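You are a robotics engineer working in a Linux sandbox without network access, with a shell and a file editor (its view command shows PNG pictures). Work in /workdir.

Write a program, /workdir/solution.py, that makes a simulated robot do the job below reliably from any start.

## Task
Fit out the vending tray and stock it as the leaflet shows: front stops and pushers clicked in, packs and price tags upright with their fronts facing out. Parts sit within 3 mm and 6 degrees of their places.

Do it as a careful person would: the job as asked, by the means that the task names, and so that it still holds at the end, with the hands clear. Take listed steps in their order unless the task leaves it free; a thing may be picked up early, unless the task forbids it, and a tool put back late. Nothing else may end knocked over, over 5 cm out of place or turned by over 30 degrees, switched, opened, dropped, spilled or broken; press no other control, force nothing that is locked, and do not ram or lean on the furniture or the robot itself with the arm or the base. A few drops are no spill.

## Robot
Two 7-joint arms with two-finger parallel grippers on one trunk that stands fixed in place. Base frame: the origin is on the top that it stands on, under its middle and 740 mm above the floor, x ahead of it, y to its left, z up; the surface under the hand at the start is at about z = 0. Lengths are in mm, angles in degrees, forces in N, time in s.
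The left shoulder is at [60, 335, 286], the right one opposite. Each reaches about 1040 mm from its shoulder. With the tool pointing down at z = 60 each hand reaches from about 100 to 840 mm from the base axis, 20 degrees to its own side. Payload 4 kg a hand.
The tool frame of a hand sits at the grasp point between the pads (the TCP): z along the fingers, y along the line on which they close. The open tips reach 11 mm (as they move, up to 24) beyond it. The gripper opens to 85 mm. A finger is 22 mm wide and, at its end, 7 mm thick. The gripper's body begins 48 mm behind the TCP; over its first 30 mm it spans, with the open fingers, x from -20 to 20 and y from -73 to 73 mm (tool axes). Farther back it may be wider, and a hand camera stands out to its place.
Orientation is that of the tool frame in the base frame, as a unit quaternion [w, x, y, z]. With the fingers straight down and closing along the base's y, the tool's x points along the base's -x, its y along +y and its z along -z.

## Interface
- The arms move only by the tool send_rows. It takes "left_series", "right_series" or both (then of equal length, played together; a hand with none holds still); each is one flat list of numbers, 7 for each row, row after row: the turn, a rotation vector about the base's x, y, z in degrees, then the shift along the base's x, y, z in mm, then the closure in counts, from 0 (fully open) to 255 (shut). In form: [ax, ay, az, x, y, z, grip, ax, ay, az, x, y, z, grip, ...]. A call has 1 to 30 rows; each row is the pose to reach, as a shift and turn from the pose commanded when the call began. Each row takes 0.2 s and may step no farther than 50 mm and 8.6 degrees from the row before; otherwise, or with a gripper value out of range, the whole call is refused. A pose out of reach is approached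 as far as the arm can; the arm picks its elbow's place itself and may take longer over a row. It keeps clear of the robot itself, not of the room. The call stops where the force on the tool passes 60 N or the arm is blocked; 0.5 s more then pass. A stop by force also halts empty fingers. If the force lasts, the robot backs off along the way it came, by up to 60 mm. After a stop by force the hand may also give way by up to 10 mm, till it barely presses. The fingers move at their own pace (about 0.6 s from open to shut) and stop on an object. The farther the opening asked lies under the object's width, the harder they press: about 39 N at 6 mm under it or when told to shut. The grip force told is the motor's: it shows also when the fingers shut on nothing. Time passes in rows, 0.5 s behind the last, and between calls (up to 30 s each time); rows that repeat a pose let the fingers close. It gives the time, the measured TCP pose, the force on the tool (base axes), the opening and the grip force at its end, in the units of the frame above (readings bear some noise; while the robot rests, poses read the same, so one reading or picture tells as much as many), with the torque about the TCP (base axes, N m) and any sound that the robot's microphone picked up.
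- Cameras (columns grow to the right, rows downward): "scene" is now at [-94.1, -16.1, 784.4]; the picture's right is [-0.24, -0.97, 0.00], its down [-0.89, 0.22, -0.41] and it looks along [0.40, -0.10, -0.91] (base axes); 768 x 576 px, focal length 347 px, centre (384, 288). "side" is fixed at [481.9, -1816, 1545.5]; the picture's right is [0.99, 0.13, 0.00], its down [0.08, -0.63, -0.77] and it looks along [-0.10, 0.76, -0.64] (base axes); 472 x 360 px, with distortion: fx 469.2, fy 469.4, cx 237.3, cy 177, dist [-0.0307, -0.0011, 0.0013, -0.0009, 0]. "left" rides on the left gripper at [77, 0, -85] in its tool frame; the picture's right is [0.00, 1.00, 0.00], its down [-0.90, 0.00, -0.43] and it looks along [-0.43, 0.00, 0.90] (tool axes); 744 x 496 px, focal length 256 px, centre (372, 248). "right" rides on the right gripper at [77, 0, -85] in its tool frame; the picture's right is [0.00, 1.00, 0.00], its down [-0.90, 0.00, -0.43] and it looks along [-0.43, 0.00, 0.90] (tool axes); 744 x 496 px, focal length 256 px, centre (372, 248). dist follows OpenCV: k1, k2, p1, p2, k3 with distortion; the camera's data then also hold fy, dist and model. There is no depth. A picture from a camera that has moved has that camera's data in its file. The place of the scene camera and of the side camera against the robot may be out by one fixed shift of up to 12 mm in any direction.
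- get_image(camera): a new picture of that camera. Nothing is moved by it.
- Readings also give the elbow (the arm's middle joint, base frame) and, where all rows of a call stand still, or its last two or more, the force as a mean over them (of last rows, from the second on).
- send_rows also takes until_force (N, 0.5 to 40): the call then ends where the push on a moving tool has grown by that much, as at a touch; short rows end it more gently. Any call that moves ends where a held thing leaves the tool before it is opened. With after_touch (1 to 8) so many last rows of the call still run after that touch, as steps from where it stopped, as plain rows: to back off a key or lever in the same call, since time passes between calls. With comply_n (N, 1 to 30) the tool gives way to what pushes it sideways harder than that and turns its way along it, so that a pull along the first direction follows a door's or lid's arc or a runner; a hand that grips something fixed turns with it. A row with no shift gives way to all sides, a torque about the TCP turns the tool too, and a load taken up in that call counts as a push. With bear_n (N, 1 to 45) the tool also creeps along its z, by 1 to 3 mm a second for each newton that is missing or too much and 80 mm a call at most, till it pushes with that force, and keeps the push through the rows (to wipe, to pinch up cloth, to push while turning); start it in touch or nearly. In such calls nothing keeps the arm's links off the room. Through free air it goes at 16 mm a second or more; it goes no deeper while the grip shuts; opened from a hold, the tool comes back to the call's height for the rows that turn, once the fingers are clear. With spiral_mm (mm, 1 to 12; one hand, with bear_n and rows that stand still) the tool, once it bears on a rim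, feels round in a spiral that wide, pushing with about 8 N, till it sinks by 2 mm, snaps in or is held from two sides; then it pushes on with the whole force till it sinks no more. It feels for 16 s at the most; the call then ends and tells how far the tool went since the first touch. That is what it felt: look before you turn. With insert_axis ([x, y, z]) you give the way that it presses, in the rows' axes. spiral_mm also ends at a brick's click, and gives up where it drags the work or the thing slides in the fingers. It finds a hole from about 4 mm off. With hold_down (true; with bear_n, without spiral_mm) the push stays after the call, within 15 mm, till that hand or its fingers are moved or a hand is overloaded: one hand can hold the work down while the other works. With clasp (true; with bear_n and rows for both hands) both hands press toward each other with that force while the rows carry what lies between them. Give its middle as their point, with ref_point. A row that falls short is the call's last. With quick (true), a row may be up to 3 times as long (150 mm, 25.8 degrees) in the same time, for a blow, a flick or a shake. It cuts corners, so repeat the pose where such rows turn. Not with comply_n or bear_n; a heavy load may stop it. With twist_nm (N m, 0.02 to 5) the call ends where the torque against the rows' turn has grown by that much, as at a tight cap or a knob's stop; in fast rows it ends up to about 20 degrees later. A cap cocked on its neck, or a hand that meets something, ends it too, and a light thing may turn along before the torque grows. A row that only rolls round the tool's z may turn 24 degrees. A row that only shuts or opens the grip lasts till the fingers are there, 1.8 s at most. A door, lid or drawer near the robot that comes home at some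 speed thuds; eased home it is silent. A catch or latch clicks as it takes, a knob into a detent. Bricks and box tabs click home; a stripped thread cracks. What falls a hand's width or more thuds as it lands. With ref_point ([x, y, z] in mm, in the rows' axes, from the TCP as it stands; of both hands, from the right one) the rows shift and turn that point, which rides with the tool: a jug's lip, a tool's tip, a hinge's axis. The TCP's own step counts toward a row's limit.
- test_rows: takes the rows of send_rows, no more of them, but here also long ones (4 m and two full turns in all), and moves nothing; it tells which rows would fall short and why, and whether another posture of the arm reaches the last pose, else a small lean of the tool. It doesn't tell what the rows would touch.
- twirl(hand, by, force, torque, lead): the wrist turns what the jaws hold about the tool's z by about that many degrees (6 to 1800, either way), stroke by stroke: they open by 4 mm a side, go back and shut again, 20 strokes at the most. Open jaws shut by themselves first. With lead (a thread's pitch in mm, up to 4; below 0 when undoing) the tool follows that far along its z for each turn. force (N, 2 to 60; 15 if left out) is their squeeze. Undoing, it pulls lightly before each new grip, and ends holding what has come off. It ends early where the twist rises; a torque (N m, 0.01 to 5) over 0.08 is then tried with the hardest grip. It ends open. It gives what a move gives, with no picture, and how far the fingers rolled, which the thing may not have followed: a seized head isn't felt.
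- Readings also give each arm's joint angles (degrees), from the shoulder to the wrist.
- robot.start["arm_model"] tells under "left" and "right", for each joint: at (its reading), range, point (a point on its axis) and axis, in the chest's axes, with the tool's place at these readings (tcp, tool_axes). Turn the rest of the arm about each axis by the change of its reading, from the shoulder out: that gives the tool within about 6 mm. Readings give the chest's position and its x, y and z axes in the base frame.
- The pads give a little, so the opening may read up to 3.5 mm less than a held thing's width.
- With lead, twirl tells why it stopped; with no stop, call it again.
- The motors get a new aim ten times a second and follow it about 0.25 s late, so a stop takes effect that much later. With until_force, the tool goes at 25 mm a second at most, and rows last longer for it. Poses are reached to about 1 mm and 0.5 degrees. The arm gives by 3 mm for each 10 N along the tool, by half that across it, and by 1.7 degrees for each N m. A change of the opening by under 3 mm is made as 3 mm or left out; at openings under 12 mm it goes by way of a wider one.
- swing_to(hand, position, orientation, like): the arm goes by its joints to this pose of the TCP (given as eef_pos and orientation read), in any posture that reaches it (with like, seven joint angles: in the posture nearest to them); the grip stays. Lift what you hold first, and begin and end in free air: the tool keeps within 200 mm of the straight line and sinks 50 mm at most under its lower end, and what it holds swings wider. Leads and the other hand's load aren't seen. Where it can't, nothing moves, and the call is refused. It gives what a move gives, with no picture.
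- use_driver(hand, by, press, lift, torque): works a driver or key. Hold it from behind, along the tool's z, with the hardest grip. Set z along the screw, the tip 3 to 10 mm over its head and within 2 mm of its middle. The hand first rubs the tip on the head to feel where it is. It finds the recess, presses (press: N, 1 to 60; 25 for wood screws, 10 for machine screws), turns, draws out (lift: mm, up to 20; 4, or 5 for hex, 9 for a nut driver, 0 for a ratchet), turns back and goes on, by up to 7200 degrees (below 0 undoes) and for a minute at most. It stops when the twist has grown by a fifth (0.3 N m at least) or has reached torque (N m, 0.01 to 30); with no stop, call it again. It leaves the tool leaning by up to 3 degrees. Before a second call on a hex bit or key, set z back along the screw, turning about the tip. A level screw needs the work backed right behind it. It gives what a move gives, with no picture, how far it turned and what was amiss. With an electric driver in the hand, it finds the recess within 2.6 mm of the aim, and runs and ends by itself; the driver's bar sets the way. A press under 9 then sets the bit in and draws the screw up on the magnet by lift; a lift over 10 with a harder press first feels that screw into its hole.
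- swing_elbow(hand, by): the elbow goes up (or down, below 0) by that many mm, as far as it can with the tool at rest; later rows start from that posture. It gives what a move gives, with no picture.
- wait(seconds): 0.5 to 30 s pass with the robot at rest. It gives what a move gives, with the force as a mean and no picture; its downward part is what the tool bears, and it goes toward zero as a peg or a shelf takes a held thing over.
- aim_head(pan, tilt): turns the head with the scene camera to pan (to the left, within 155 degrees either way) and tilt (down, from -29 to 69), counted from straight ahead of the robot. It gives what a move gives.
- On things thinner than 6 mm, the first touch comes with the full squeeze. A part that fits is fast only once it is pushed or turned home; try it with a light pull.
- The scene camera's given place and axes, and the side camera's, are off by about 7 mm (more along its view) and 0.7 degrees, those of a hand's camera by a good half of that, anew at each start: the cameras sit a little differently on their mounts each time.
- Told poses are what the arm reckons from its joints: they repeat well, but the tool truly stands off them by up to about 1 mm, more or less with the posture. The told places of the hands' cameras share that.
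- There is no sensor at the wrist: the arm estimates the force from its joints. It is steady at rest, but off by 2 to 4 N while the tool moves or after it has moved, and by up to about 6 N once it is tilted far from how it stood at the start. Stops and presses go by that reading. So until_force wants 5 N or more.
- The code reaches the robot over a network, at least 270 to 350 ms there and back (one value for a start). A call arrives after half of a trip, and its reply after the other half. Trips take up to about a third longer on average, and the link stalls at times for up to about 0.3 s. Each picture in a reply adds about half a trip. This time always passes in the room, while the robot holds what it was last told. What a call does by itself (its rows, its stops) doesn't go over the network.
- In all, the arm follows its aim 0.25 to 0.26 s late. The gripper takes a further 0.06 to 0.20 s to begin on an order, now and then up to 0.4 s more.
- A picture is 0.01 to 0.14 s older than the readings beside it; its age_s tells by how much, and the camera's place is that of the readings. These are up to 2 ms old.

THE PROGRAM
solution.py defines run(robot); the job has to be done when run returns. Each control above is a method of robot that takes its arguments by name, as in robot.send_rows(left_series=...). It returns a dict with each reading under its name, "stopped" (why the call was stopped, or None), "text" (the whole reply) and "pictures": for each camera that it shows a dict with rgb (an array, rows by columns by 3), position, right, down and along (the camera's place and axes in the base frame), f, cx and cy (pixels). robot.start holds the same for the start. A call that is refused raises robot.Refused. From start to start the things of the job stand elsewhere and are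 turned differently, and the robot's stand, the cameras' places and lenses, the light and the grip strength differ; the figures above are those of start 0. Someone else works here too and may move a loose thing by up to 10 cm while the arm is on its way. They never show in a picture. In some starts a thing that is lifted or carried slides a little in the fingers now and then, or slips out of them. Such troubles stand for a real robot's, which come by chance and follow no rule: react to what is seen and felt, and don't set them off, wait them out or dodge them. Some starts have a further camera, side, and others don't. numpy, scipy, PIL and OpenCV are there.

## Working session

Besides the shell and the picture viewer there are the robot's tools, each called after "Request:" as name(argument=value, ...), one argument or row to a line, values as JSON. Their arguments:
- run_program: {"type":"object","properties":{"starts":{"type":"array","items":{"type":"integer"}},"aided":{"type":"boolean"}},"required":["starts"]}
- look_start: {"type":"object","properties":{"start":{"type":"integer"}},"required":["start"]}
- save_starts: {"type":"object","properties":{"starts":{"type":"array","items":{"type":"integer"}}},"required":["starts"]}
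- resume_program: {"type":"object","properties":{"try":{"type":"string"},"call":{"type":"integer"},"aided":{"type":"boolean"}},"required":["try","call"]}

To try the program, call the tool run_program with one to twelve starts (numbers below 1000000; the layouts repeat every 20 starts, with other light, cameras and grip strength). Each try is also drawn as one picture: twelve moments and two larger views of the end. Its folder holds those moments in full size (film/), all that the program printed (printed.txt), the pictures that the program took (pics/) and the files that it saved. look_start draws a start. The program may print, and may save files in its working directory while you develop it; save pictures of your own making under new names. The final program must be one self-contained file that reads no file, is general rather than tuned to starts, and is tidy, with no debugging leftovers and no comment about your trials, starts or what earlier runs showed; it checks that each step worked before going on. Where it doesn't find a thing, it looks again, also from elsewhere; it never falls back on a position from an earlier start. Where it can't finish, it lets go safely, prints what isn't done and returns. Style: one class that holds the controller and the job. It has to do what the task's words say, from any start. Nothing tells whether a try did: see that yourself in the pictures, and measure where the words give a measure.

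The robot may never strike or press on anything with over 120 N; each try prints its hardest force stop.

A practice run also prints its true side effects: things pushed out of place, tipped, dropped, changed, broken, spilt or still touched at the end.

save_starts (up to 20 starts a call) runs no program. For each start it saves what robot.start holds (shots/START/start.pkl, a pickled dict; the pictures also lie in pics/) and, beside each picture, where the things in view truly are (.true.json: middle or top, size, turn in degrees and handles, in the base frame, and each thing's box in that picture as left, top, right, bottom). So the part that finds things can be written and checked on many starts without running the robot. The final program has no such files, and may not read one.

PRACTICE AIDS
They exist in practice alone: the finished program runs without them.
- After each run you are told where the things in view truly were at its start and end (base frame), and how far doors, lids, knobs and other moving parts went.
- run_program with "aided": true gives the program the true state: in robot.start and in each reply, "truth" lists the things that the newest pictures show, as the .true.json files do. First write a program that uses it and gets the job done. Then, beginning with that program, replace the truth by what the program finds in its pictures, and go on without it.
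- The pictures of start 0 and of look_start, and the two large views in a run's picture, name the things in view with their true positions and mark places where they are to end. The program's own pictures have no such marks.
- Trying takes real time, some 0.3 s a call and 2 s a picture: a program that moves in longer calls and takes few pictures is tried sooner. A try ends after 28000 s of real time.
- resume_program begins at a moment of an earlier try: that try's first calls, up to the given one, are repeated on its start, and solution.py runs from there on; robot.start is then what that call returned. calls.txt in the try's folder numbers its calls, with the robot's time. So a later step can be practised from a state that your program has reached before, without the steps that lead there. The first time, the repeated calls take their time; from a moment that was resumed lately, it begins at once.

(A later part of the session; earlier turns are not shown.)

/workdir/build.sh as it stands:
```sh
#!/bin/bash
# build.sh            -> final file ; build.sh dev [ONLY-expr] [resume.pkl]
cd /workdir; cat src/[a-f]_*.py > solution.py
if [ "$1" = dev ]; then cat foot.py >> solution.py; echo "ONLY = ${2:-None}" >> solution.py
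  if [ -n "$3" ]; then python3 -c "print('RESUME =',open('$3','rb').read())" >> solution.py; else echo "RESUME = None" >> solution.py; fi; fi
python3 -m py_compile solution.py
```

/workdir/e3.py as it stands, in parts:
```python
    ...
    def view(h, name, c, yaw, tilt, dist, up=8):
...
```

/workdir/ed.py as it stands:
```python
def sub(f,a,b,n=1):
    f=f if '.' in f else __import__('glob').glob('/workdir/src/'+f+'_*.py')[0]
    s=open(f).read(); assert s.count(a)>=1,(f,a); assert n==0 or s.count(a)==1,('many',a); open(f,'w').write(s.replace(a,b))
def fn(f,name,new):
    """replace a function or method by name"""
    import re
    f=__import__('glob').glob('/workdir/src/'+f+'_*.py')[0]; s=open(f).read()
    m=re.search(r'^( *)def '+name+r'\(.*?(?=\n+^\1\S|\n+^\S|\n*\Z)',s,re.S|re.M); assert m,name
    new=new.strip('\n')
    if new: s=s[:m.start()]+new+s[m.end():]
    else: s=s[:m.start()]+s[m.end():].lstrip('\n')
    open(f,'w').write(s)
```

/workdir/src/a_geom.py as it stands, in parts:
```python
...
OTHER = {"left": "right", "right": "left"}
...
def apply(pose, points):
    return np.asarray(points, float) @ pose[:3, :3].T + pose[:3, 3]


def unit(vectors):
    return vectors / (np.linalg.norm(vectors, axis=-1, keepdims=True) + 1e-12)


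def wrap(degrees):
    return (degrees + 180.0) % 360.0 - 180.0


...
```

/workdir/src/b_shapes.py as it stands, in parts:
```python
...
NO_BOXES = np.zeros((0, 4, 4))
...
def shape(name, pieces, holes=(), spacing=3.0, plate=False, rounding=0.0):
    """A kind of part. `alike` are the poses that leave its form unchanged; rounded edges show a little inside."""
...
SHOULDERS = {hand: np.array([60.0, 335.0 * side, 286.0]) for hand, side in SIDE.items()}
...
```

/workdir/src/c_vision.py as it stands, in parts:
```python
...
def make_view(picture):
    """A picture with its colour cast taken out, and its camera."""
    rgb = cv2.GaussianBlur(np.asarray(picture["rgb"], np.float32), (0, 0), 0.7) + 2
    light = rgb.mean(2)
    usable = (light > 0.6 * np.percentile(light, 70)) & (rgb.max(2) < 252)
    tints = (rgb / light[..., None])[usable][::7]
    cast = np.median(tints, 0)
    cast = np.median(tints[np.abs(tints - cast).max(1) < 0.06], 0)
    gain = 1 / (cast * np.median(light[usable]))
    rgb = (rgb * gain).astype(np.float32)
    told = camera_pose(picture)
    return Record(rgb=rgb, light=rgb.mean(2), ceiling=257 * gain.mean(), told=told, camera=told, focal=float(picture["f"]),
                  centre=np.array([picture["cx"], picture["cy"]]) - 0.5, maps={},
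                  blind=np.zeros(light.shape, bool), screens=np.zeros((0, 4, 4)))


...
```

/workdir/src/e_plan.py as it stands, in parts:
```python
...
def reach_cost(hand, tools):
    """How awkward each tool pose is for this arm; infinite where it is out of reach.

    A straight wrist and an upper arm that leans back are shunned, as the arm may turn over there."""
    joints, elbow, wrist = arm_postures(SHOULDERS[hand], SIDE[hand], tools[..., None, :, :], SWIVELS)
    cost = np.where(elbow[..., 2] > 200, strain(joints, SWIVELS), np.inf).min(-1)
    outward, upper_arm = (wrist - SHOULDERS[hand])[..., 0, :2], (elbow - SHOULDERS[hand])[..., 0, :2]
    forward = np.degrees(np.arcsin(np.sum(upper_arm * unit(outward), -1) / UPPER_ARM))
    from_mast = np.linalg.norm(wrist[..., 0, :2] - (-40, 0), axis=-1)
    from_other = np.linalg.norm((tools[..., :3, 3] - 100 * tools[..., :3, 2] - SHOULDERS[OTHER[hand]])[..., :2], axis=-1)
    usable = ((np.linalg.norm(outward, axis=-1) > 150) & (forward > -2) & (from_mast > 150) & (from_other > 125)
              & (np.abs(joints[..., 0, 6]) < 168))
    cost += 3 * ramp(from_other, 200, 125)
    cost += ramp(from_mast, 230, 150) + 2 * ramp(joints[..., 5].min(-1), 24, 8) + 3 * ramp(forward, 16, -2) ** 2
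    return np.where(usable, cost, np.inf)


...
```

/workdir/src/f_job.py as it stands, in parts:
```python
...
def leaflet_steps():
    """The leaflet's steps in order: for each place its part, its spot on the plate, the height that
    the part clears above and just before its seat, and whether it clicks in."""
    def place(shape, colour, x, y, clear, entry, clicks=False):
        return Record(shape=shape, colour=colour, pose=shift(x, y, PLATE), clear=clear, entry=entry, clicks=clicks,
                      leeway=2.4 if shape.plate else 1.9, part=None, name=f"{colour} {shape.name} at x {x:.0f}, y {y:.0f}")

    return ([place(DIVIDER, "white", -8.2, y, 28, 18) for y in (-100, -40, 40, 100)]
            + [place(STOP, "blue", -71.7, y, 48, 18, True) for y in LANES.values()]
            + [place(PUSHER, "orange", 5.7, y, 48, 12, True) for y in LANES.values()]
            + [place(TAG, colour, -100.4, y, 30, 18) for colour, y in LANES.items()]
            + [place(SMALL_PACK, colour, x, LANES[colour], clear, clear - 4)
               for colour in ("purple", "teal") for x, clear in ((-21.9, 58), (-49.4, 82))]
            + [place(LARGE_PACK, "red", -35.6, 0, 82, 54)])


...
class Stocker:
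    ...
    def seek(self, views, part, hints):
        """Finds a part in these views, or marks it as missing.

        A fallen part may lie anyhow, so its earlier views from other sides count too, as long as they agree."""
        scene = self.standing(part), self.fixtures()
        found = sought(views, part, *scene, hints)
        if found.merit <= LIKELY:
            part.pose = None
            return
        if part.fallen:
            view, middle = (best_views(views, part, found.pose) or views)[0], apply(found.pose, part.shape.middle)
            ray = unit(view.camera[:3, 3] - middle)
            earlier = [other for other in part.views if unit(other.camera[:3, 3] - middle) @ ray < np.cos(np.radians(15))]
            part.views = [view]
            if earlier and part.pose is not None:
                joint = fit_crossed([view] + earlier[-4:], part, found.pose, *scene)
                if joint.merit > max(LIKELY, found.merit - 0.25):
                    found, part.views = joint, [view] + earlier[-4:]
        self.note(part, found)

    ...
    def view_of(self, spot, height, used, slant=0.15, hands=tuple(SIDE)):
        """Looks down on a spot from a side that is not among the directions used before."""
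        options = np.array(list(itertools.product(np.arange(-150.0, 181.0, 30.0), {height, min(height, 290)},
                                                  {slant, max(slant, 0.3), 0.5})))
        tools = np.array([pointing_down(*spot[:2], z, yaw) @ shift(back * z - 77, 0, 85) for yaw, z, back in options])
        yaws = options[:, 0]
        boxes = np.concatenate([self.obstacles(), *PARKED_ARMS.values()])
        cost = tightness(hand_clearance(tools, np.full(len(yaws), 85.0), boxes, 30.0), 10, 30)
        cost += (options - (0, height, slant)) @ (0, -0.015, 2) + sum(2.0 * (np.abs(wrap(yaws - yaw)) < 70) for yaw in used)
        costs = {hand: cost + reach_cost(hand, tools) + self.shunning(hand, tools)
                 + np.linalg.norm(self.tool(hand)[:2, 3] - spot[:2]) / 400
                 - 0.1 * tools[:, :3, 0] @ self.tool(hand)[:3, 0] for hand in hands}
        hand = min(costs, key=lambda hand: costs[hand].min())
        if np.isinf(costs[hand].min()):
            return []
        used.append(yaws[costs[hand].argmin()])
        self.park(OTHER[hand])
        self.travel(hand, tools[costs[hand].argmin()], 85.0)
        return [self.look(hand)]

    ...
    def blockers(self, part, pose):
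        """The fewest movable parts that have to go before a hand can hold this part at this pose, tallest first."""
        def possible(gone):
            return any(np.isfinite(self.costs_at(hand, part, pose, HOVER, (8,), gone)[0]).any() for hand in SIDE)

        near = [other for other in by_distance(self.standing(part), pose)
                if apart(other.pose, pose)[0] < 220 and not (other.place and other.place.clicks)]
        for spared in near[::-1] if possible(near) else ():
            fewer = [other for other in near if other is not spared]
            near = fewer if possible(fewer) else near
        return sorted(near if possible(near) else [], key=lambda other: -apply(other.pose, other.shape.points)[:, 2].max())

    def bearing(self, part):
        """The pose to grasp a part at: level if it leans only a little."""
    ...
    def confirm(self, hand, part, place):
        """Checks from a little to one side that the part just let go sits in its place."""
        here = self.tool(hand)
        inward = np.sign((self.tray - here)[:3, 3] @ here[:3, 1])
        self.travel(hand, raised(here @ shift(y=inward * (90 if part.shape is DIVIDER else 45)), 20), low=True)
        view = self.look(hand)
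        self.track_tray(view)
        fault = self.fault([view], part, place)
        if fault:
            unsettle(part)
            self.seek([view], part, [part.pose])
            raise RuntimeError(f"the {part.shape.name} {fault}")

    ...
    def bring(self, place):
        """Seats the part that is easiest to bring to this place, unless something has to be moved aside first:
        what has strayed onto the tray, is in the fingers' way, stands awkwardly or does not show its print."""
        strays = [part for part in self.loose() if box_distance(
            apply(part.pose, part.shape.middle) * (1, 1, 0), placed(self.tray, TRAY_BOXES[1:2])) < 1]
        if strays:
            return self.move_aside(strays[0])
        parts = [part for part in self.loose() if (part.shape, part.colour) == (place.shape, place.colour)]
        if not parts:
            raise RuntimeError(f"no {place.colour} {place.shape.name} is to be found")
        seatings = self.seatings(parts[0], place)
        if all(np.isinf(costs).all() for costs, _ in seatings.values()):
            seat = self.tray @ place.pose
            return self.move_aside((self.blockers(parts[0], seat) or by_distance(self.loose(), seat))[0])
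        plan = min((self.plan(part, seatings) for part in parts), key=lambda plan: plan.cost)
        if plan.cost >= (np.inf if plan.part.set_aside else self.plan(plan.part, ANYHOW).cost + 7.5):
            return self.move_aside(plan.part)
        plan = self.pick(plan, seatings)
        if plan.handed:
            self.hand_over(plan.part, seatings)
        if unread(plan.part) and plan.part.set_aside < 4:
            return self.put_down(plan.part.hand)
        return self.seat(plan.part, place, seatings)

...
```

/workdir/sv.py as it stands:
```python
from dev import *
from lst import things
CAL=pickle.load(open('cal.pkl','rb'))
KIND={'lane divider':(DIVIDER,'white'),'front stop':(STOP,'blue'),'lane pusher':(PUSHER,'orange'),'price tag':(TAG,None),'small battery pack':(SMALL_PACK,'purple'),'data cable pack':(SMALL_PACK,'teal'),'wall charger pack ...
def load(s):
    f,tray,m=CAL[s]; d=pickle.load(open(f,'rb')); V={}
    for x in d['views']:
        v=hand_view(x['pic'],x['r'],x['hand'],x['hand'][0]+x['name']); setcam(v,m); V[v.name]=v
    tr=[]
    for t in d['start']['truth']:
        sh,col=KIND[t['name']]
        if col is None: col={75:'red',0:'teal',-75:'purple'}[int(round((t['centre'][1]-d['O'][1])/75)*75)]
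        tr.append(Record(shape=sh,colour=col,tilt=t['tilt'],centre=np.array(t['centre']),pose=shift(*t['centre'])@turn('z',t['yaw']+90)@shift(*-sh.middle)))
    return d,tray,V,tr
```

```bash
cd /workdir && export OMP_NUM_THREADS=1 && python3 - <<'E'
from ed import *
sub('c','''    return Record(rgb=rgb, light=rgb.mean(2), ceiling=257 * gain.mean(), told=told, camera=told, focal=float(picture["f"]),
                  centre=np.array([picture["cx"], picture["cy"]]) - 0.5, maps={},
''','''    return Record(rgb=rgb, light=rgb.mean(2), ceiling=257 * gain.mean(), told=told, camera=told,
                  focal=float(picture["f"]), centre=np.array([picture["cx"], picture["cy"]]) - 0.5, maps={},
''')
sub('c','screens=np.zeros((0, 4, 4)))','screens=NO_BOXES)')
sub('e','''    from_other = np.linalg.norm((tools[..., :3, 3] - 100 * tools[..., :3, 2] - SHOULDERS[OTHER[hand]])[..., :2], axis=-1)
''','''    from_other = np.linalg.norm(tools[..., :2, 3] - 100 * tools[..., :2, 2] - SHOULDERS[OTHER[hand]][:2], axis=-1)
''')
sub('f','''    """The leaflet's steps in order: for each place its part, its spot on the plate, the height that
    the part clears above and just before its seat, and whether it clicks in."""''','''    """The leaflet's steps in order: for each place its part, its spot on the plate, the height that the part
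    clears above and just before its seat, whether it clicks in, and how far off it may be seen to sit."""''')
sub('f','''                      leeway=2.4 if shape.plate else 1.9, part=None, name=f"{colour} {shape.name} at x {x:.0f}, y {y:.0f}")
''','''                      leeway=2.4 if shape.plate else 1.9, part=None,
                      name=f"{colour} {shape.name} at x {x:.0f}, y {y:.0f}")
''')
sub('f','''            ray = unit(view.camera[:3, 3] - middle)
            earlier = [other for other in part.views if unit(other.camera[:3, 3] - middle) @ ray < np.cos(np.radians(15))]
''','''            ray, same_side = unit(view.camera[:3, 3] - middle), np.cos(np.radians(15))
            earlier = [other for other in part.views if unit(other.camera[:3, 3] - middle) @ ray < same_side]
''')
sub('f','''        cost += (options - (0, height, slant)) @ (0, -0.015, 2) + sum(2.0 * (np.abs(wrap(yaws - yaw)) < 70) for yaw in used)
''','''        cost += (options - (0, height, slant)) @ (0, -0.015, 2)
        cost += sum(2.0 * (np.abs(wrap(yaws - yaw)) < 70) for yaw in used)
''')
sub('f','''        return sorted(near if possible(near) else [], key=lambda other: -apply(other.pose, other.shape.points)[:, 2].max())
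''','''        return sorted(near if possible(near) else [],
                      key=lambda other: -apply(other.pose, other.shape.points)[:, 2].max())
''')
sub('f','"""Checks from a little to one side that','"""Checks from one side that')
sub('f','''        """Seats the part that is easiest to bring to this place, unless something has to be moved aside first:
        what has strayed onto the tray, is in the fingers' way, stands awkwardly or does not show its print."""''','''        """Seats the part that is easiest to bring to this place, unless something has to be set aside first:
        what has strayed onto the tray, is in the fingers' way, stands awkwardly or has not shown its print."""''')
E
./build.sh dev && rm -rf src_ctx10 && cp -r src src_ctx10 && (timeout 400 python3 t9.py 8 > /tmp/t9a.txt 2>&1 & timeout 400 python3 t9.py 10 > /tmp/t9b.txt 2>&1; wait; cat /tmp/t9a.txt /tmp/t9b.txt | cut -c1-600)
```

```text
## 8 [335.  50.] 12 worst (np.float64(9.7554291280064), 'right', array([ 359., -546.,  290.])) 154
The tray is fitted out and stocked.
    [l-1.0] di:l [l-1.0] di:l [l-1.0] di:l [lH5.3] di:r [r0.8] fr:r [r1.0] fr:r ASIDE [l1.5/45] [l0.0] fr:l [l-0.8] pu:l [l-0.8] pu:l [lH6.9] pu:r [r-0.7] pr:r [r-0.7] [r-0.7] [r-0.7] [r-0.7] [r-0.7] pr:r [r-0.7] pr:r [r-0.4] sm:r [l-0.4] sm:l [l-0.8] sm:l [l-0.4] sm:l [l-0.8] la:l | worst (np.float64(6.7668078274269), 'right', array([ 286., -186.,  174.])) j7 154 rows 1990 186s
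## 10 [285. -50.] 12 worst (np.float64(7.73466950847974), 'right', array([ 405., -342.,  275.])) 162
HIGH blue front stop [179. 277.  -0.] 30 left  4.5 reach 0.5 0.3 pick 0.9 hold 1.0 seatgrasp 1.4 total 2.1 w 3 [ 6.  1. 26.] any 1.8
HIGH purple small pack [ 173. -340.   -0.] 13 left  6.5 reach 2.6 2.7 pick 2.8 hold 0.6 seatgrasp 2.7 total 2.8 w 50.0 [-3.  0. 67.] any 1.5
HIGH purple small pack [ 285. -370.    0.] 60 left  3.6 reach 0.1 0.2 pick 0.3 hold 0.6 seatgrasp 2.7 total 2.8 w 50.0 [-3.  0. 67.] any 0.3
The tray is fitted out and stocked.
    [l-1.0] di:l [l-0.8] di:l [l-0.7] di:l [l-0.6] di:l [r0.6] fr:r [l3.0/30] fr:l/30 [rH6.4] fr:l [l-0.8] pu:l [l-0.8] pu:l [r-0.3] pu:r [r-0.7] pr:r [r-0.6] pr:r [l-0.7] pr:l [l-0.4] [l-0.8] [l-0.8] [l-0.8] [l-0.8] sm:l [l5.1/15] [l2.6/15] [l-0.0] [l-0.4] [l-0.4] sm:l [l-0.8] sm:l ASIDE [l-0.7/15] [l-0.0] sm:l [r-0.8] la:r | worst (np.float64(7.908483207389473), 'left', array([350., 482., 232.])) j7 162 rows 2346 266s
```

Request:
run_program(
  starts=[100,101,104,105,109,110,111,113,114,115,116,118],
)

```text
start 100: the program ran to its end; ended at 1594 s after 693 calls; force stops 0; side effects: none; picture: runs/020_start100/film.png
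truly, at the start (base frame, mm): lane divider middle [342.0, 252.0, 2.0], turned 88.0 degrees; lane divider middle [348.0, 177.0, 24.0], turned -90.0 degrees; lane divider middle [348.0, 143.0, 24.0], turned -90.0 degrees; lane divider middle [360.0, 73.0, 6.0], turned 128.0 degrees; price tag middle [413.0, -175.0, 20.0], turned -90.0 degrees; small battery pack middle [164.0, -353.0, 37.0], turned -111.0 degrees; small battery pack middle [138.0, -277.0, 37.0], turned -56.0 degrees; price tag middle [413.0, -25.0, 20.0], turned -90.0 degrees; wall charger pack middle [435.0, -387.0, 53.0], turned -58.0 degrees; price tag middle [413.0, -100.0, 20.0], turned -90.0 degrees; data cable pack middle [424.0, -280.0, 37.0], turned -96.0 degrees; data cable pack middle [310.0, -362.0, 37.0], turned -131.0 degrees; front stop middle [162.0, 125.0, 3.0], turned 72.0 degrees; lane pusher middle [278.0, 308.0, 25.0], turned -86.0 degrees; front stop middle [207.0, 211.0, 15.0], turned -65.0 degrees; lane pusher middle [395.0, 295.0, 25.0], turned -119.0 degrees
truly, at the end (base frame, mm): lane divider middle [278.0, 0.0, 32.0], turned 90.0 degrees; lane divider middle [277.0, -140.0, 32.0], turned -90.0 degrees; lane divider middle [277.0, -201.0, 32.0], turned -90.0 degrees; lane divider middle [278.0, -61.0, 32.0], turned -90.0 degrees; price tag middle [186.0, -31.0, 28.0], turned -90.0 degrees; small battery pack middle [235.0, -31.0, 49.0], turned -90.0 degrees; small battery pack middle [263.0, -30.0, 49.0], turned -90.0 degrees; price tag middle [185.0, -100.0, 28.0], turned -90.0 degrees; wall charger pack middle [250.0, -101.0, 65.0], turned -90.0 degrees; price tag middle [185.0, -170.0, 28.0], turned -90.0 degrees; data cable pack middle [264.0, -171.0, 49.0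], turned -90.0 degrees; data cable pack middle [237.0, -171.0, 49.0], turned -90.0 degrees; front stop middle [214.0, -170.0, 27.0], turned -90.0 degrees; lane pusher middle [291.0, -30.0, 37.0], turned -90.0 degrees; front stop middle [214.0, -30.0, 27.0], turned -90.0 degrees; lane pusher middle [291.0, -100.0, 37.0], turned -90.0 degrees
blue front stop at x -72, y 0: the front stop left the hand
teal price tag at x -100, y -70: the price tag left the hand
The tray is fitted out and stocked.
cpu 306 clock 1594.1

start 101: the program ran to its end; ended at 1083 s after 518 calls; force stops 0; side effects: none; picture: runs/020_start101/film.png
truly, at the start (base frame, mm): lane divider middle [395.0, 319.0, 24.0], turned -80.0 degrees; lane divider middle [398.0, 277.0, 24.0], turned -90.0 degrees; lane divider middle [397.0, 243.0, 24.0], turned -90.0 degrees; lane divider middle [408.0, 181.0, 20.0], turned -97.0 degrees; price tag middle [463.0, -75.0, 20.0], turned -90.0 degrees; small battery pack middle [286.0, -227.0, 37.0], turned 103.0 degrees; small battery pack middle [181.0, -234.0, 37.0], turned -127.0 degrees; price tag middle [463.0, 75.0, 20.0], turned -90.0 degrees; wall charger pack middle [503.0, -381.0, 53.0], turned 72.0 degrees; price tag middle [463.0, 0.0, 20.0], turned -90.0 degrees; data cable pack middle [375.0, -210.0, 37.0], turned -121.0 degrees; data cable pack middle [438.0, -198.0, 37.0], turned -66.0 degrees; front stop middle [155.0, 184.0, 15.0], turned -62.0 degrees; lane pusher middle [372.0, 377.0, 25.0], turned -64.0 degrees; front stop middle [282.0, 230.0, 15.0], turned -101.0 degrees; lane pusher middle [526.0, 346.0, 25.0], turned -118.0 degrees
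truly, at the end (base frame, mm): lane divider middle [327.0, 101.0, 32.0], turned -90.0 degrees; lane divider middle [328.0, 40.0, 32.0], turned -90.0 degrees; lane divider middle [327.0, -40.0, 32.0], turned -90.0 degrees; lane divider middle [327.0, -100.0, 32.0], turned 90.0 degrees; price tag middle [235.0, 70.0, 28.0], turned -90.0 degrees; small battery pack middle [314.0, 70.0, 49.0], turned -90.0 degrees; small battery pack middle [285.0, 70.0, 49.0], turned -90.0 degrees; price tag middle [235.0, 0.0, 28.0], turned -90.0 degrees; wall charger pack middle [299.0, 0.0, 65.0], turned -90.0 degrees; price tag middle [235.0, -70.0, 28.0], turned -90.0 degrees; data cable pack middle [313.0, -70.0, 49.0], turned -90.0 degrees; data cable pack middle [285.0, -70.0, 49.0], turned -90.0 degrees; front stop middle [263.0, 0.0, 27.0], turned -90.0 degrees; lane pusher middle [341.0, 0.0, 37.0], turned -90.0 degrees; front stop middle [264.0, 70.0, 27.0], turned -90.0 degrees; lane pusher middle [341.0, 70.0, 37.0], turned -90.0 degrees
white divider at x -8, y 100: the divider is off by 2.9 mm and 2.4 degrees
The tray is fitted out and stocked.
cpu 278 clock 1082.6

start 104: the program ran to its end; ended at 1083 s after 510 calls; force stops 0; side effects: none; picture: runs/020_start104/film.png
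truly, at the start (base frame, mm): lane divider middle [357.0, 346.0, 20.0], turned -95.0 degrees; lane divider middle [342.0, 277.0, 24.0], turned -90.0 degrees; lane divider middle [348.0, 243.0, 24.0], turned -90.0 degrees; lane divider middle [348.0, 209.0, 24.0], turned -90.0 degrees; price tag middle [413.0, -75.0, 20.0], turned -90.0 degrees; small battery pack middle [162.0, -224.0, 37.0], turned -94.0 degrees; small battery pack middle [237.0, -289.0, 37.0], turned -79.0 degrees; price tag middle [413.0, 75.0, 20.0], turned -90.0 degrees; wall charger pack middle [332.0, -396.0, 53.0], turned -78.0 degrees; price tag middle [413.0, 0.0, 20.0], turned -90.0 degrees; data cable pack middle [404.0, -190.0, 37.0], turned -77.0 degrees; data cable pack middle [411.0, -273.0, 37.0], turned -126.0 degrees; front stop middle [208.0, 211.0, 3.0], turned -87.0 degrees; lane pusher middle [296.0, 432.0, 25.0], turned -103.0 degrees; front stop middle [177.0, 332.0, 3.0], turned -121.0 degrees; lane pusher middle [512.0, 299.0, 25.0], turned -105.0 degrees
truly, at the end (base frame, mm): lane divider middle [276.0, 40.0, 32.0], turned 90.0 degrees; lane divider middle [277.0, 100.0, 32.0], turned -90.0 degrees; lane divider middle [277.0, -39.0, 32.0], turned -90.0 degrees; lane divider middle [276.0, -99.0, 32.0], turned 90.0 degrees; price tag middle [184.0, 70.0, 28.0], turned -90.0 degrees; small battery pack middle [235.0, 71.0, 49.0], turned -90.0 degrees; small battery pack middle [263.0, 70.0, 49.0], turned -90.0 degrees; price tag middle [184.0, 0.0, 28.0], turned -90.0 degrees; wall charger pack middle [249.0, 0.0, 65.0], turned -90.0 degrees; price tag middle [185.0, -70.0, 28.0], turned -90.0 degrees; data cable pack middle [263.0, -69.0, 49.0], turned -90.0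 degrees; data cable pack middle [236.0, -69.0, 49.0], turned -90.0 degrees; front stop middle [213.0, 0.0, 27.0], turned -90.0 degrees; lane pusher middle [290.0, 0.0, 37.0], turned -90.0 degrees; front stop middle [213.0, -70.0, 27.0], turned -90.0 degrees; lane pusher middle [290.0, 70.0, 37.0], turned -90.0 degrees
The tray is fitted out and stocked.
cpu 228 clock 1082.4

start 105: the program ran to its end; ended at 1054 s after 501 calls; force stops 0; side effects: none; picture: runs/020_start105/film.png
truly, at the start (base frame, mm): lane divider middle [422.0, 299.0, 20.0], turned -88.0 degrees; lane divider middle [398.0, 227.0, 24.0], turned -90.0 degrees; lane divider middle [398.0, 193.0, 24.0], turned -90.0 degrees; lane divider middle [384.0, 127.0, 20.0], turned -93.0 degrees; price tag middle [463.0, -125.0, 20.0], turned -90.0 degrees; small battery pack middle [150.0, -241.0, 37.0], turned 155.0 degrees; small battery pack middle [241.0, -318.0, 37.0], turned -27.0 degrees; price tag middle [463.0, 25.0, 20.0], turned -90.0 degrees; wall charger pack middle [434.0, -444.0, 53.0], turned -112.0 degrees; price tag middle [463.0, -50.0, 20.0], turned -90.0 degrees; data cable pack middle [302.0, -294.0, 37.0], turned 99.0 degrees; data cable pack middle [424.0, -342.0, 37.0], turned -108.0 degrees; front stop middle [120.0, 105.0, 3.0], turned -173.0 degrees; lane pusher middle [370.0, 377.0, 25.0], turned -104.0 degrees; front stop middle [192.0, 205.0, 15.0], turned -121.0 degrees; lane pusher middle [455.0, 352.0, 25.0], turned -105.0 degrees
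truly, at the end (base frame, mm): lane divider middle [328.0, 50.0, 32.0], turned -90.0 degrees; lane divider middle [328.0, -10.0, 32.0], turned 90.0 degrees; lane divider middle [328.0, -90.0, 32.0], turned 90.0 degrees; lane divider middle [328.0, -150.0, 32.0], turned 90.0 degrees; price tag middle [235.0, 19.0, 28.0], turned -90.0 degrees; small battery pack middle [286.0, 19.0, 49.0], turned -90.0 degrees; small battery pack middle [314.0, 19.0, 49.0], turned -90.0 degrees; price tag middle [235.0, -50.0, 28.0], turned -90.0 degrees; wall charger pack middle [301.0, -50.0, 65.0], turned -90.0 degrees; price tag middle [235.0, -120.0, 28.0], turned -90.0 degrees; data cable pack middle [313.0, -121.0, 49.0], turned -90.0 degrees; data cable pack middle [285.0, -120.0, 49.0], turned -89.0 degrees; front stop middle [264.0, -120.0, 27.0], turned -90.0 degrees; lane pusher middle [341.0, -50.0, 37.0], turned -90.0 degrees; front stop middle [263.0, 20.0, 27.0], turned -90.0 degrees; lane pusher middle [341.0, 20.0, 37.0], turned -90.0 degrees
The tray is fitted out and stocked.
cpu 244 clock 1053.9

start 109: the program ran to its end; ended at 1049 s after 478 calls; force stops 0; side effects: none; picture: runs/020_start109/film.png
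truly, at the start (base frame, mm): lane divider middle [406.0, 289.0, 20.0], turned -92.0 degrees; lane divider middle [398.0, 227.0, 24.0], turned -90.0 degrees; lane divider middle [398.0, 193.0, 24.0], turned -90.0 degrees; lane divider middle [385.0, 129.0, 20.0], turned -90.0 degrees; price tag middle [463.0, -125.0, 20.0], turned -90.0 degrees; small battery pack middle [161.0, -207.0, 37.0], turned -127.0 degrees; small battery pack middle [167.0, -316.0, 37.0], turned -73.0 degrees; price tag middle [463.0, 25.0, 20.0], turned -90.0 degrees; wall charger pack middle [398.0, -437.0, 53.0], turned -112.0 degrees; price tag middle [463.0, -50.0, 20.0], turned -90.0 degrees; data cable pack middle [435.0, -262.0, 37.0], turned 117.0 degrees; data cable pack middle [334.0, -304.0, 37.0], turned -55.0 degrees; front stop middle [234.0, 183.0, 15.0], turned -80.0 degrees; lane pusher middle [380.0, 331.0, 25.0], turned -94.0 degrees; front stop middle [212.0, 256.0, 15.0], turned -68.0 degrees; lane pusher middle [473.0, 373.0, 25.0], turned -108.0 degrees
truly, at the end (base frame, mm): lane divider middle [327.0, 50.0, 32.0], turned 90.0 degrees; lane divider middle [328.0, -10.0, 32.0], turned -90.0 degrees; lane divider middle [327.0, -90.0, 32.0], turned 90.0 degrees; lane divider middle [327.0, -150.0, 32.0], turned 90.0 degrees; price tag middle [234.0, 19.0, 28.0], turned -90.0 degrees; small battery pack middle [312.0, 20.0, 49.0], turned -90.0 degrees; small battery pack middle [286.0, 19.0, 49.0], turned -90.0 degrees; price tag middle [235.0, -50.0, 28.0], turned -90.0 degrees; wall charger pack middle [300.0, -50.0, 65.0], turned -90.0 degrees; price tag middle [235.0, -121.0, 28.0], turned -90.0 degrees; data cable pack middle [285.0, -119.0, 49.0],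 turned -90.0 degrees; data cable pack middle [314.0, -120.0, 49.0], turned -90.0 degrees; front stop middle [263.0, 20.0, 27.0], turned -90.0 degrees; lane pusher middle [341.0, -50.0, 37.0], turned -90.0 degrees; front stop middle [263.0, -50.0, 27.0], turned -90.0 degrees; lane pusher middle [341.0, 20.0, 37.0], turned -90.0 degrees
The tray is fitted out and stocked.
cpu 239 clock 1048.7

start 110: the program ran to its end; ended at 1242 s after 580 calls; force stops 0; side effects: none; picture: runs/020_start110/film.png
truly, at the start (base frame, mm): lane divider middle [348.0, 261.0, 24.0], turned -90.0 degrees; lane divider middle [348.0, 227.0, 24.0], turned -90.0 degrees; lane divider middle [348.0, 193.0, 24.0], turned -90.0 degrees; lane divider middle [348.0, 159.0, 24.0], turned -90.0 degrees; price tag middle [413.0, -125.0, 20.0], turned -90.0 degrees; small battery pack middle [108.0, -128.0, 37.0], turned -66.0 degrees; small battery pack middle [173.0, -340.0, 37.0], turned -77.0 degrees; price tag middle [413.0, 25.0, 20.0], turned -90.0 degrees; wall charger pack middle [403.0, -391.0, 53.0], turned -102.0 degrees; price tag middle [413.0, -50.0, 20.0], turned -90.0 degrees; data cable pack middle [276.0, -254.0, 37.0], turned -91.0 degrees; data cable pack middle [386.0, -309.0, 37.0], turned -68.0 degrees; front stop middle [251.0, 121.0, 4.0], turned -39.0 degrees; lane pusher middle [429.0, 345.0, 25.0], turned -79.0 degrees; front stop middle [178.0, 277.0, 15.0], turned -60.0 degrees; lane pusher middle [498.0, 271.0, 25.0], turned -96.0 degrees
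truly, at the end (base frame, mm): lane divider middle [276.0, 50.0, 32.0], turned -90.0 degrees; lane divider middle [277.0, -10.0, 32.0], turned -90.0 degrees; lane divider middle [276.0, -90.0, 32.0], turned -90.0 degrees; lane divider middle [276.0, -149.0, 32.0], turned -90.0 degrees; price tag middle [184.0, 21.0, 28.0], turned -89.0 degrees; small battery pack middle [263.0, 21.0, 49.0], turned -90.0 degrees; small battery pack middle [234.0, 21.0, 49.0], turned -90.0 degrees; price tag middle [184.0, -50.0, 28.0], turned -90.0 degrees; wall charger pack middle [249.0, -50.0, 65.0], turned -90.0 degrees; price tag middle [184.0, -120.0, 28.0], turned -89.0 degrees; data cable pack middle [263.0, -119.0, 49.0], turned -89.0 degrees; data cable pack middle [236.0, -119.0, 49.0], turned -89.0 degrees; front stop middle [213.0, -120.0, 27.0], turned -90.0 degrees; lane pusher middle [290.0, -50.0, 37.0], turned -89.0 degrees; front stop middle [213.0, -50.0, 27.0], turned -89.0 degrees; lane pusher middle [290.0, 20.0, 37.0], turned -89.0 degrees
purple small pack at x -49, y 70: the small pack does not go into its place
purple small pack at x -22, y 70: it does not sit right
The tray is fitted out and stocked.
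cpu 306 clock 1241.6

start 111: the program ran to its end; ended at 1040 s after 494 calls; force stops 0; side effects: none; picture: runs/020_start111/film.png
truly, at the start (base frame, mm): lane divider middle [422.0, 300.0, 20.0], turned -90.0 degrees; lane divider middle [398.0, 227.0, 24.0], turned -90.0 degrees; lane divider middle [398.0, 193.0, 24.0], turned -90.0 degrees; lane divider middle [398.0, 159.0, 24.0], turned -90.0 degrees; price tag middle [463.0, -125.0, 20.0], turned -90.0 degrees; small battery pack middle [260.0, -267.0, 37.0], turned -133.0 degrees; small battery pack middle [145.0, -347.0, 37.0], turned -101.0 degrees; price tag middle [463.0, 25.0, 20.0], turned -90.0 degrees; wall charger pack middle [442.0, -368.0, 53.0], turned -95.0 degrees; price tag middle [463.0, -50.0, 20.0], turned -90.0 degrees; data cable pack middle [456.0, -238.0, 37.0], turned 143.0 degrees; data cable pack middle [249.0, -355.0, 37.0], turned -91.0 degrees; front stop middle [244.0, 159.0, 3.0], turned 25.0 degrees; lane pusher middle [375.0, 349.0, 25.0], turned -101.0 degrees; front stop middle [142.0, 228.0, 15.0], turned -119.0 degrees; lane pusher middle [503.0, 361.0, 25.0], turned -91.0 degrees
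truly, at the end (base frame, mm): lane divider middle [328.0, 49.0, 32.0], turned 90.0 degrees; lane divider middle [328.0, -11.0, 32.0], turned 90.0 degrees; lane divider middle [328.0, -91.0, 32.0], turned 90.0 degrees; lane divider middle [328.0, -151.0, 32.0], turned -90.0 degrees; price tag middle [235.0, 20.0, 28.0], turned -90.0 degrees; small battery pack middle [314.0, 19.0, 49.0], turned -90.0 degrees; small battery pack middle [287.0, 19.0, 49.0], turned -90.0 degrees; price tag middle [235.0, -51.0, 28.0], turned -90.0 degrees; wall charger pack middle [301.0, -50.0, 65.0], turned -91.0 degrees; price tag middle [235.0, -120.0, 28.0], turned -90.0 degrees; data cable pack middle [314.0, -120.0, 49.0], turned 89.0 degrees; data cable pack middle [287.0, -120.0, 49.0], turned -91.0 degrees; front stop middle [263.0, -120.0, 27.0], turned -91.0 degrees; lane pusher middle [341.0, -50.0, 37.0], turned -90.0 degrees; front stop middle [264.0, -50.0, 27.0], turned -90.0 degrees; lane pusher middle [341.0, 20.0, 37.0], turned -90.0 degrees
The tray is fitted out and stocked.
cpu 241 clock 1040.3

start 113: the program ran to its end; ended at 1106 s after 504 calls; force stops 0; side effects: none; picture: runs/020_start113/film.png
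truly, at the start (base frame, mm): lane divider middle [405.0, 285.0, 20.0], turned -87.0 degrees; lane divider middle [412.0, 261.0, 24.0], turned -90.0 degrees; lane divider middle [398.0, 193.0, 24.0], turned -90.0 degrees; lane divider middle [403.0, 130.0, 20.0], turned -91.0 degrees; price tag middle [463.0, -125.0, 20.0], turned -90.0 degrees; small battery pack middle [215.0, -260.0, 37.0], turned -110.0 degrees; small battery pack middle [248.0, -370.0, 37.0], turned -101.0 degrees; price tag middle [463.0, 25.0, 20.0], turned -90.0 degrees; wall charger pack middle [437.0, -358.0, 53.0], turned -106.0 degrees; price tag middle [463.0, -50.0, 20.0], turned -90.0 degrees; data cable pack middle [438.0, -259.0, 37.0], turned -88.0 degrees; data cable pack middle [312.0, -279.0, 37.0], turned -1.0 degrees; front stop middle [186.0, 102.0, 15.0], turned -93.0 degrees; lane pusher middle [336.0, 337.0, 25.0], turned -86.0 degrees; front stop middle [271.0, 218.0, 15.0], turned -79.0 degrees; lane pusher middle [384.0, 374.0, 25.0], turned -72.0 degrees
truly, at the end (base frame, mm): lane divider middle [327.0, 50.0, 32.0], turned -90.0 degrees; lane divider middle [328.0, -10.0, 32.0], turned -90.0 degrees; lane divider middle [328.0, -90.0, 32.0], turned -90.0 degrees; lane divider middle [327.0, -150.0, 32.0], turned 90.0 degrees; price tag middle [234.0, 21.0, 28.0], turned -90.0 degrees; small battery pack middle [313.0, 20.0, 49.0], turned -90.0 degrees; small battery pack middle [287.0, 21.0, 49.0], turned -90.0 degrees; price tag middle [235.0, -50.0, 28.0], turned -90.0 degrees; wall charger pack middle [300.0, -49.0, 65.0], turned -89.0 degrees; price tag middle [235.0, -120.0, 28.0], turned -90.0 degrees; data cable pack middle [287.0, -119.0, 49.0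], turned -90.0 degrees; data cable pack middle [313.0, -119.0, 49.0], turned -89.0 degrees; front stop middle [263.0, 20.0, 27.0], turned -90.0 degrees; lane pusher middle [341.0, -50.0, 37.0], turned -90.0 degrees; front stop middle [263.0, -50.0, 27.0], turned -89.0 degrees; lane pusher middle [341.0, 20.0, 37.0], turned -89.0 degrees
teal small pack at x -49, y -70: the small pack does not go into its place
The tray is fitted out and stocked.
cpu 278 clock 1106.0

start 114: the program ran to its end; ended at 2034 s after 899 calls; force stops 0; side effects: none; picture: runs/020_start114/film.png
truly, at the start (base frame, mm): lane divider middle [298.0, 261.0, 24.0], turned -90.0 degrees; lane divider middle [298.0, 227.0, 24.0], turned -90.0 degrees; lane divider middle [298.0, 193.0, 24.0], turned -90.0 degrees; lane divider middle [275.0, 121.0, 20.0], turned -99.0 degrees; price tag middle [363.0, -125.0, 20.0], turned -90.0 degrees; small battery pack middle [63.0, -194.0, 37.0], turned -112.0 degrees; small battery pack middle [178.0, -306.0, 37.0], turned -73.0 degrees; price tag middle [363.0, 25.0, 20.0], turned -90.0 degrees; wall charger pack middle [397.0, -452.0, 53.0], turned -30.0 degrees; price tag middle [363.0, -50.0, 20.0], turned -90.0 degrees; data cable pack middle [260.0, -273.0, 37.0], turned -171.0 degrees; data cable pack middle [280.0, -394.0, 37.0], turned -72.0 degrees; front stop middle [147.0, 157.0, 3.0], turned -155.0 degrees; lane pusher middle [282.0, 361.0, 25.0], turned -86.0 degrees; front stop middle [40.0, 136.0, 15.0], turned -109.0 degrees; lane pusher middle [409.0, 334.0, 25.0], turned -75.0 degrees
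truly, at the end (base frame, mm): lane divider middle [227.0, -10.0, 32.0], turned 90.0 degrees; lane divider middle [227.0, 50.0, 32.0], turned -90.0 degrees; lane divider middle [228.0, -90.0, 32.0], turned -90.0 degrees; lane divider middle [227.0, -151.0, 32.0], turned 90.0 degrees; price tag middle [135.0, 19.0, 28.0], turned -90.0 degrees; small battery pack middle [215.0, 18.0, 49.0], turned -90.0 degrees; small battery pack middle [187.0, 18.0, 49.0], turned -90.0 degrees; price tag middle [135.0, -50.0, 28.0], turned -90.0 degrees; wall charger pack middle [201.0, -51.0, 65.0], turned -90.0 degrees; price tag middle [135.0, -121.0, 28.0], turned -90.0 degrees; data cable pack middle [212.0, -121.0, 49.0], turned -90.0 degrees; data cable pack middle [187.0, -120.0, 49.0], turned -90.0 degrees; front stop middle [164.0, -50.0, 27.0], turned -90.0 degrees; lane pusher middle [241.0, -50.0, 37.0], turned -90.0 degrees; front stop middle [164.0, 20.0, 27.0], turned -90.0 degrees; lane pusher middle [241.0, 19.0, 37.0], turned -90.0 degrees
white divider at x -8, y 40: the divider is off by 9.3 mm and 5.5 degrees
white divider at x -8, y 40: the divider left the hand
white divider at x -8, y 40: the divider left the hand
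white divider at x -8, y 40: the divider is off by 10.5 mm and 5.0 degrees
white divider at x -8, y 40: the divider left the hand
white divider at x -8, y 40: the divider left the hand
blue front stop at x -72, y -70: no clear way for the left hand
purple price tag at x -100, y 70: the price tag is off by 5.3 mm and 10.4 degrees
purple price tag at x -100, y 70: the price tag left the hand
red price tag at x -100, y 0: the price tag left the hand
teal price tag at x -100, y -70: the price tag is off by 2.9 mm and 5.0 degrees
The tray is fitted out and stocked.
cpu 488 clock 2033.5

start 115: the program ran to its end; ended at 1043 s after 500 calls; force stops 0; side effects: none; picture: runs/020_start115/film.png
truly, at the start (base frame, mm): lane divider middle [407.0, 234.0, 20.0], turned -93.0 degrees; lane divider middle [398.0, 177.0, 24.0], turned -90.0 degrees; lane divider middle [409.0, 82.0, 20.0], turned -89.0 degrees; lane divider middle [398.0, 109.0, 24.0], turned -90.0 degrees; price tag middle [463.0, -175.0, 20.0], turned -90.0 degrees; small battery pack middle [240.0, -305.0, 37.0], turned -83.0 degrees; small battery pack middle [149.0, -323.0, 37.0], turned -85.0 degrees; price tag middle [463.0, -25.0, 20.0], turned -90.0 degrees; wall charger pack middle [527.0, -423.0, 53.0], turned -105.0 degrees; price tag middle [463.0, -100.0, 20.0], turned -90.0 degrees; data cable pack middle [408.0, -314.0, 37.0], turned 165.0 degrees; data cable pack middle [312.0, -303.0, 37.0], turned -81.0 degrees; front stop middle [143.0, -35.0, 3.0], turned -111.0 degrees; lane pusher middle [485.0, 281.0, 25.0], turned -58.0 degrees; front stop middle [153.0, 194.0, 15.0], turned -115.0 degrees; lane pusher middle [559.0, 251.0, 25.0], turned -83.0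 degrees
truly, at the end (base frame, mm): lane divider middle [328.0, -201.0, 32.0], turned 90.0 degrees; lane divider middle [328.0, -1.0, 32.0], turned -90.0 degrees; lane divider middle [327.0, -61.0, 32.0], turned -90.0 degrees; lane divider middle [328.0, -141.0, 32.0], turned 90.0 degrees; price tag middle [235.0, -31.0, 28.0], turned -90.0 degrees; small battery pack middle [314.0, -32.0, 49.0], turned -90.0 degrees; small battery pack middle [287.0, -31.0, 49.0], turned -90.0 degrees; price tag middle [236.0, -101.0, 28.0], turned -90.0 degrees; wall charger pack middle [301.0, -101.0, 65.0], turned -90.0 degrees; price tag middle [235.0, -170.0, 28.0], turned -90.0 degrees; data cable pack middle [314.0, -171.0, 49.0], turned -90.0 degrees; data cable pack middle [286.0, -171.0, 49.0], turned -90.0 degrees; front stop middle [264.0, -171.0, 27.0], turned -90.0 degrees; lane pusher middle [341.0, -31.0, 37.0], turned -90.0 degrees; front stop middle [264.0, -101.0, 27.0], turned -90.0 degrees; lane pusher middle [341.0, -101.0, 37.0], turned -90.0 degrees
The tray is fitted out and stocked.
cpu 254 clock 1042.9

start 116: the program ran to its end; ended at 1039 s after 487 calls; force stops 0; side effects: none; picture: runs/020_start116/film.png
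truly, at the start (base frame, mm): lane divider middle [383.0, 384.0, 20.0], turned -86.0 degrees; lane divider middle [398.0, 327.0, 24.0], turned -90.0 degrees; lane divider middle [398.0, 293.0, 24.0], turned -90.0 degrees; lane divider middle [398.0, 259.0, 24.0], turned -90.0 degrees; price tag middle [463.0, -25.0, 20.0], turned -90.0 degrees; small battery pack middle [160.0, -154.0, 37.0], turned -82.0 degrees; small battery pack middle [266.0, -208.0, 37.0], turned -100.0 degrees; price tag middle [463.0, 125.0, 20.0], turned -90.0 degrees; wall charger pack middle [408.0, -314.0, 53.0], turned 68.0 degrees; price tag middle [463.0, 50.0, 20.0], turned -90.0 degrees; data cable pack middle [435.0, -188.0, 37.0], turned -83.0 degrees; data cable pack middle [266.0, -276.0, 37.0], turned 154.0 degrees; front stop middle [196.0, 259.0, 15.0], turned -98.0 degrees; lane pusher middle [380.0, 486.0, 25.0], turned -91.0 degrees; front stop middle [248.0, 358.0, 15.0], turned -74.0 degrees; lane pusher middle [435.0, 437.0, 25.0], turned -73.0 degrees
truly, at the end (base frame, mm): lane divider middle [327.0, 150.0, 32.0], turned -90.0 degrees; lane divider middle [326.0, 9.0, 32.0], turned 90.0 degrees; lane divider middle [326.0, 90.0, 32.0], turned 90.0 degrees; lane divider middle [326.0, -50.0, 32.0], turned 90.0 degrees; price tag middle [235.0, 119.0, 28.0], turned -90.0 degrees; small battery pack middle [313.0, 119.0, 49.0], turned -90.0 degrees; small battery pack middle [287.0, 120.0, 49.0], turned -90.0 degrees; price tag middle [234.0, 50.0, 28.0], turned -90.0 degrees; wall charger pack middle [299.0, 50.0, 65.0], turned -90.0 degrees; price tag middle [234.0, -21.0, 28.0], turned -90.0 degrees; data cable pack middle [314.0, -20.0, 49.0], turned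 -90.0 degrees; data cable pack middle [286.0, -21.0, 49.0], turned -90.0 degrees; front stop middle [263.0, 50.0, 27.0], turned -90.0 degrees; lane pusher middle [341.0, 120.0, 37.0], turned -90.0 degrees; front stop middle [263.0, -20.0, 27.0], turned -90.0 degrees; lane pusher middle [340.0, 50.0, 37.0], turned -90.0 degrees
The tray is fitted out and stocked.
cpu 236 clock 1038.7

start 118: the program ran to its end; ended at 1106 s after 502 calls; force stops 0; side effects: none; picture: runs/020_start118/film.png
truly, at the start (base frame, mm): lane divider middle [395.0, 291.0, 20.0], turned -92.0 degrees; lane divider middle [398.0, 227.0, 24.0], turned -90.0 degrees; lane divider middle [398.0, 193.0, 24.0], turned -90.0 degrees; lane divider middle [421.0, 120.0, 5.0], turned -131.0 degrees; price tag middle [463.0, -125.0, 20.0], turned -90.0 degrees; small battery pack middle [272.0, -280.0, 37.0], turned 62.0 degrees; small battery pack middle [152.0, -253.0, 37.0], turned -104.0 degrees; price tag middle [463.0, 25.0, 20.0], turned -90.0 degrees; wall charger pack middle [453.0, -415.0, 53.0], turned -83.0 degrees; price tag middle [463.0, -50.0, 20.0], turned -90.0 degrees; data cable pack middle [445.0, -271.0, 37.0], turned -120.0 degrees; data cable pack middle [363.0, -285.0, 37.0], turned -105.0 degrees; front stop middle [266.0, 157.0, 3.0], turned -178.0 degrees; lane pusher middle [365.0, 375.0, 25.0], turned -110.0 degrees; front stop middle [224.0, 276.0, 15.0], turned -130.0 degrees; lane pusher middle [509.0, 314.0, 25.0], turned -100.0 degrees
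truly, at the end (base frame, mm): lane divider middle [328.0, -11.0, 32.0], turned 90.0 degrees; lane divider middle [328.0, -91.0, 32.0], turned 90.0 degrees; lane divider middle [328.0, -151.0, 32.0], turned 90.0 degrees; lane divider middle [327.0, 49.0, 32.0], turned -90.0 degrees; price tag middle [234.0, 20.0, 28.0], turned -90.0 degrees; small battery pack middle [314.0, 20.0, 49.0], turned -91.0 degrees; small battery pack middle [287.0, 19.0, 49.0], turned -90.0 degrees; price tag middle [235.0, -50.0, 28.0], turned -90.0 degrees; wall charger pack middle [300.0, -51.0, 65.0], turned -90.0 degrees; price tag middle [235.0, -121.0, 28.0], turned -90.0 degrees; data cable pack middle [287.0, -119.0, 49.0], turned -90.0 degrees; data cable pack middle [313.0, -121.0, 49.0], turned -89.0 degrees; front stop middle [263.0, -120.0, 27.0], turned -90.0 degrees; lane pusher middle [341.0, -50.0, 37.0], turned -90.0 degrees; front stop middle [263.0, 20.0, 27.0], turned -90.0 degrees; lane pusher middle [341.0, 20.0, 37.0], turned -90.0 degrees
The tray is fitted out and stocked.
cpu 237 clock 1106.0
```

```bash
cd /workdir; grep -n "teal small\|== fill \['teal small\|inspect" runs/020_start111/log.txt | sed 's/  */ /g' | cut -c1-170
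```

```text
50: 102.2 note teal small pack [ 455.3 -239.3 37. ] 0v t0 m0.76 sh1.00 L11 
51: 102.2 note teal small pack [ 247.8 -353.6 37. ] 0v t0 m0.69 sh1.00 L8 
458: 668.0 note teal small pack [ 455.1 -238.4 37. ] 0v t0 m0.78 sh1.00 L2 
465: 672.1 note teal small pack [ 454.4 -238.8 37. ] 0v t0 m0.71 sh1.00 L6 
558: 783.5 note teal small pack [ 248.5 -354.4 37. ] 0v t0 m0.72 sh1.00 L5 
564: 787.0 note teal small pack [ 248.2 -354.7 37. ] 0v t0 m0.72 sh1.00 L6 
613: 865.9 note teal small pack [ 249.7 -353.7 37. ] 0v t0 m0.89 sh1.00 L10 
619: 869.6 note teal small pack [ 249.7 -353.4 37. ] 0v t0 m0.88 sh1.00 L14 
639: 900.1 == fill ['teal small pack at x -22, y -70'] call 427
645: 910.2 note teal small pack [ 455.9 -237.3 37. ] 0v t0 m0.79 sh1.00 L3 
649: 915.1 note teal small pack [ 455.9 -237.5 37. ] 0v t0 m0.80 sh1.00 L3 
667: 942.8 FIT teal small pack m0.76 sh0.82 L0 [0.2 1.2 0. ] 0.2 
668: 942.8 OK teal small pack at x -22, y -70
669: 942.8 == fill ['teal small pack at x -49, y -70'] call 448
674: 949.2 note teal small pack [ 249.3 -354.5 37. ] 0v t0 m0.83 sh1.00 L7 
678: 951.9 note teal small pack [ 248.9 -354.5 37. ] 0v t0 m0.85 sh1.00 L7 
696: 979.0 FIT teal small pack m0.76 sh0.50 L1 [0.9 0.2 0. ] 0.5 
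697: 979.0 OK teal small pack at x -49, y -70
723:1020.3 - inspect
741:1029.3 FIT teal small pack m0.84 sh0.79 L2 [-0. 0.8 -0. ] 0.7 
742:1029.3 FIT teal small pack m0.79 sh0.90 L4 [ 0.6 -0.1 0. ] 0.3 
```

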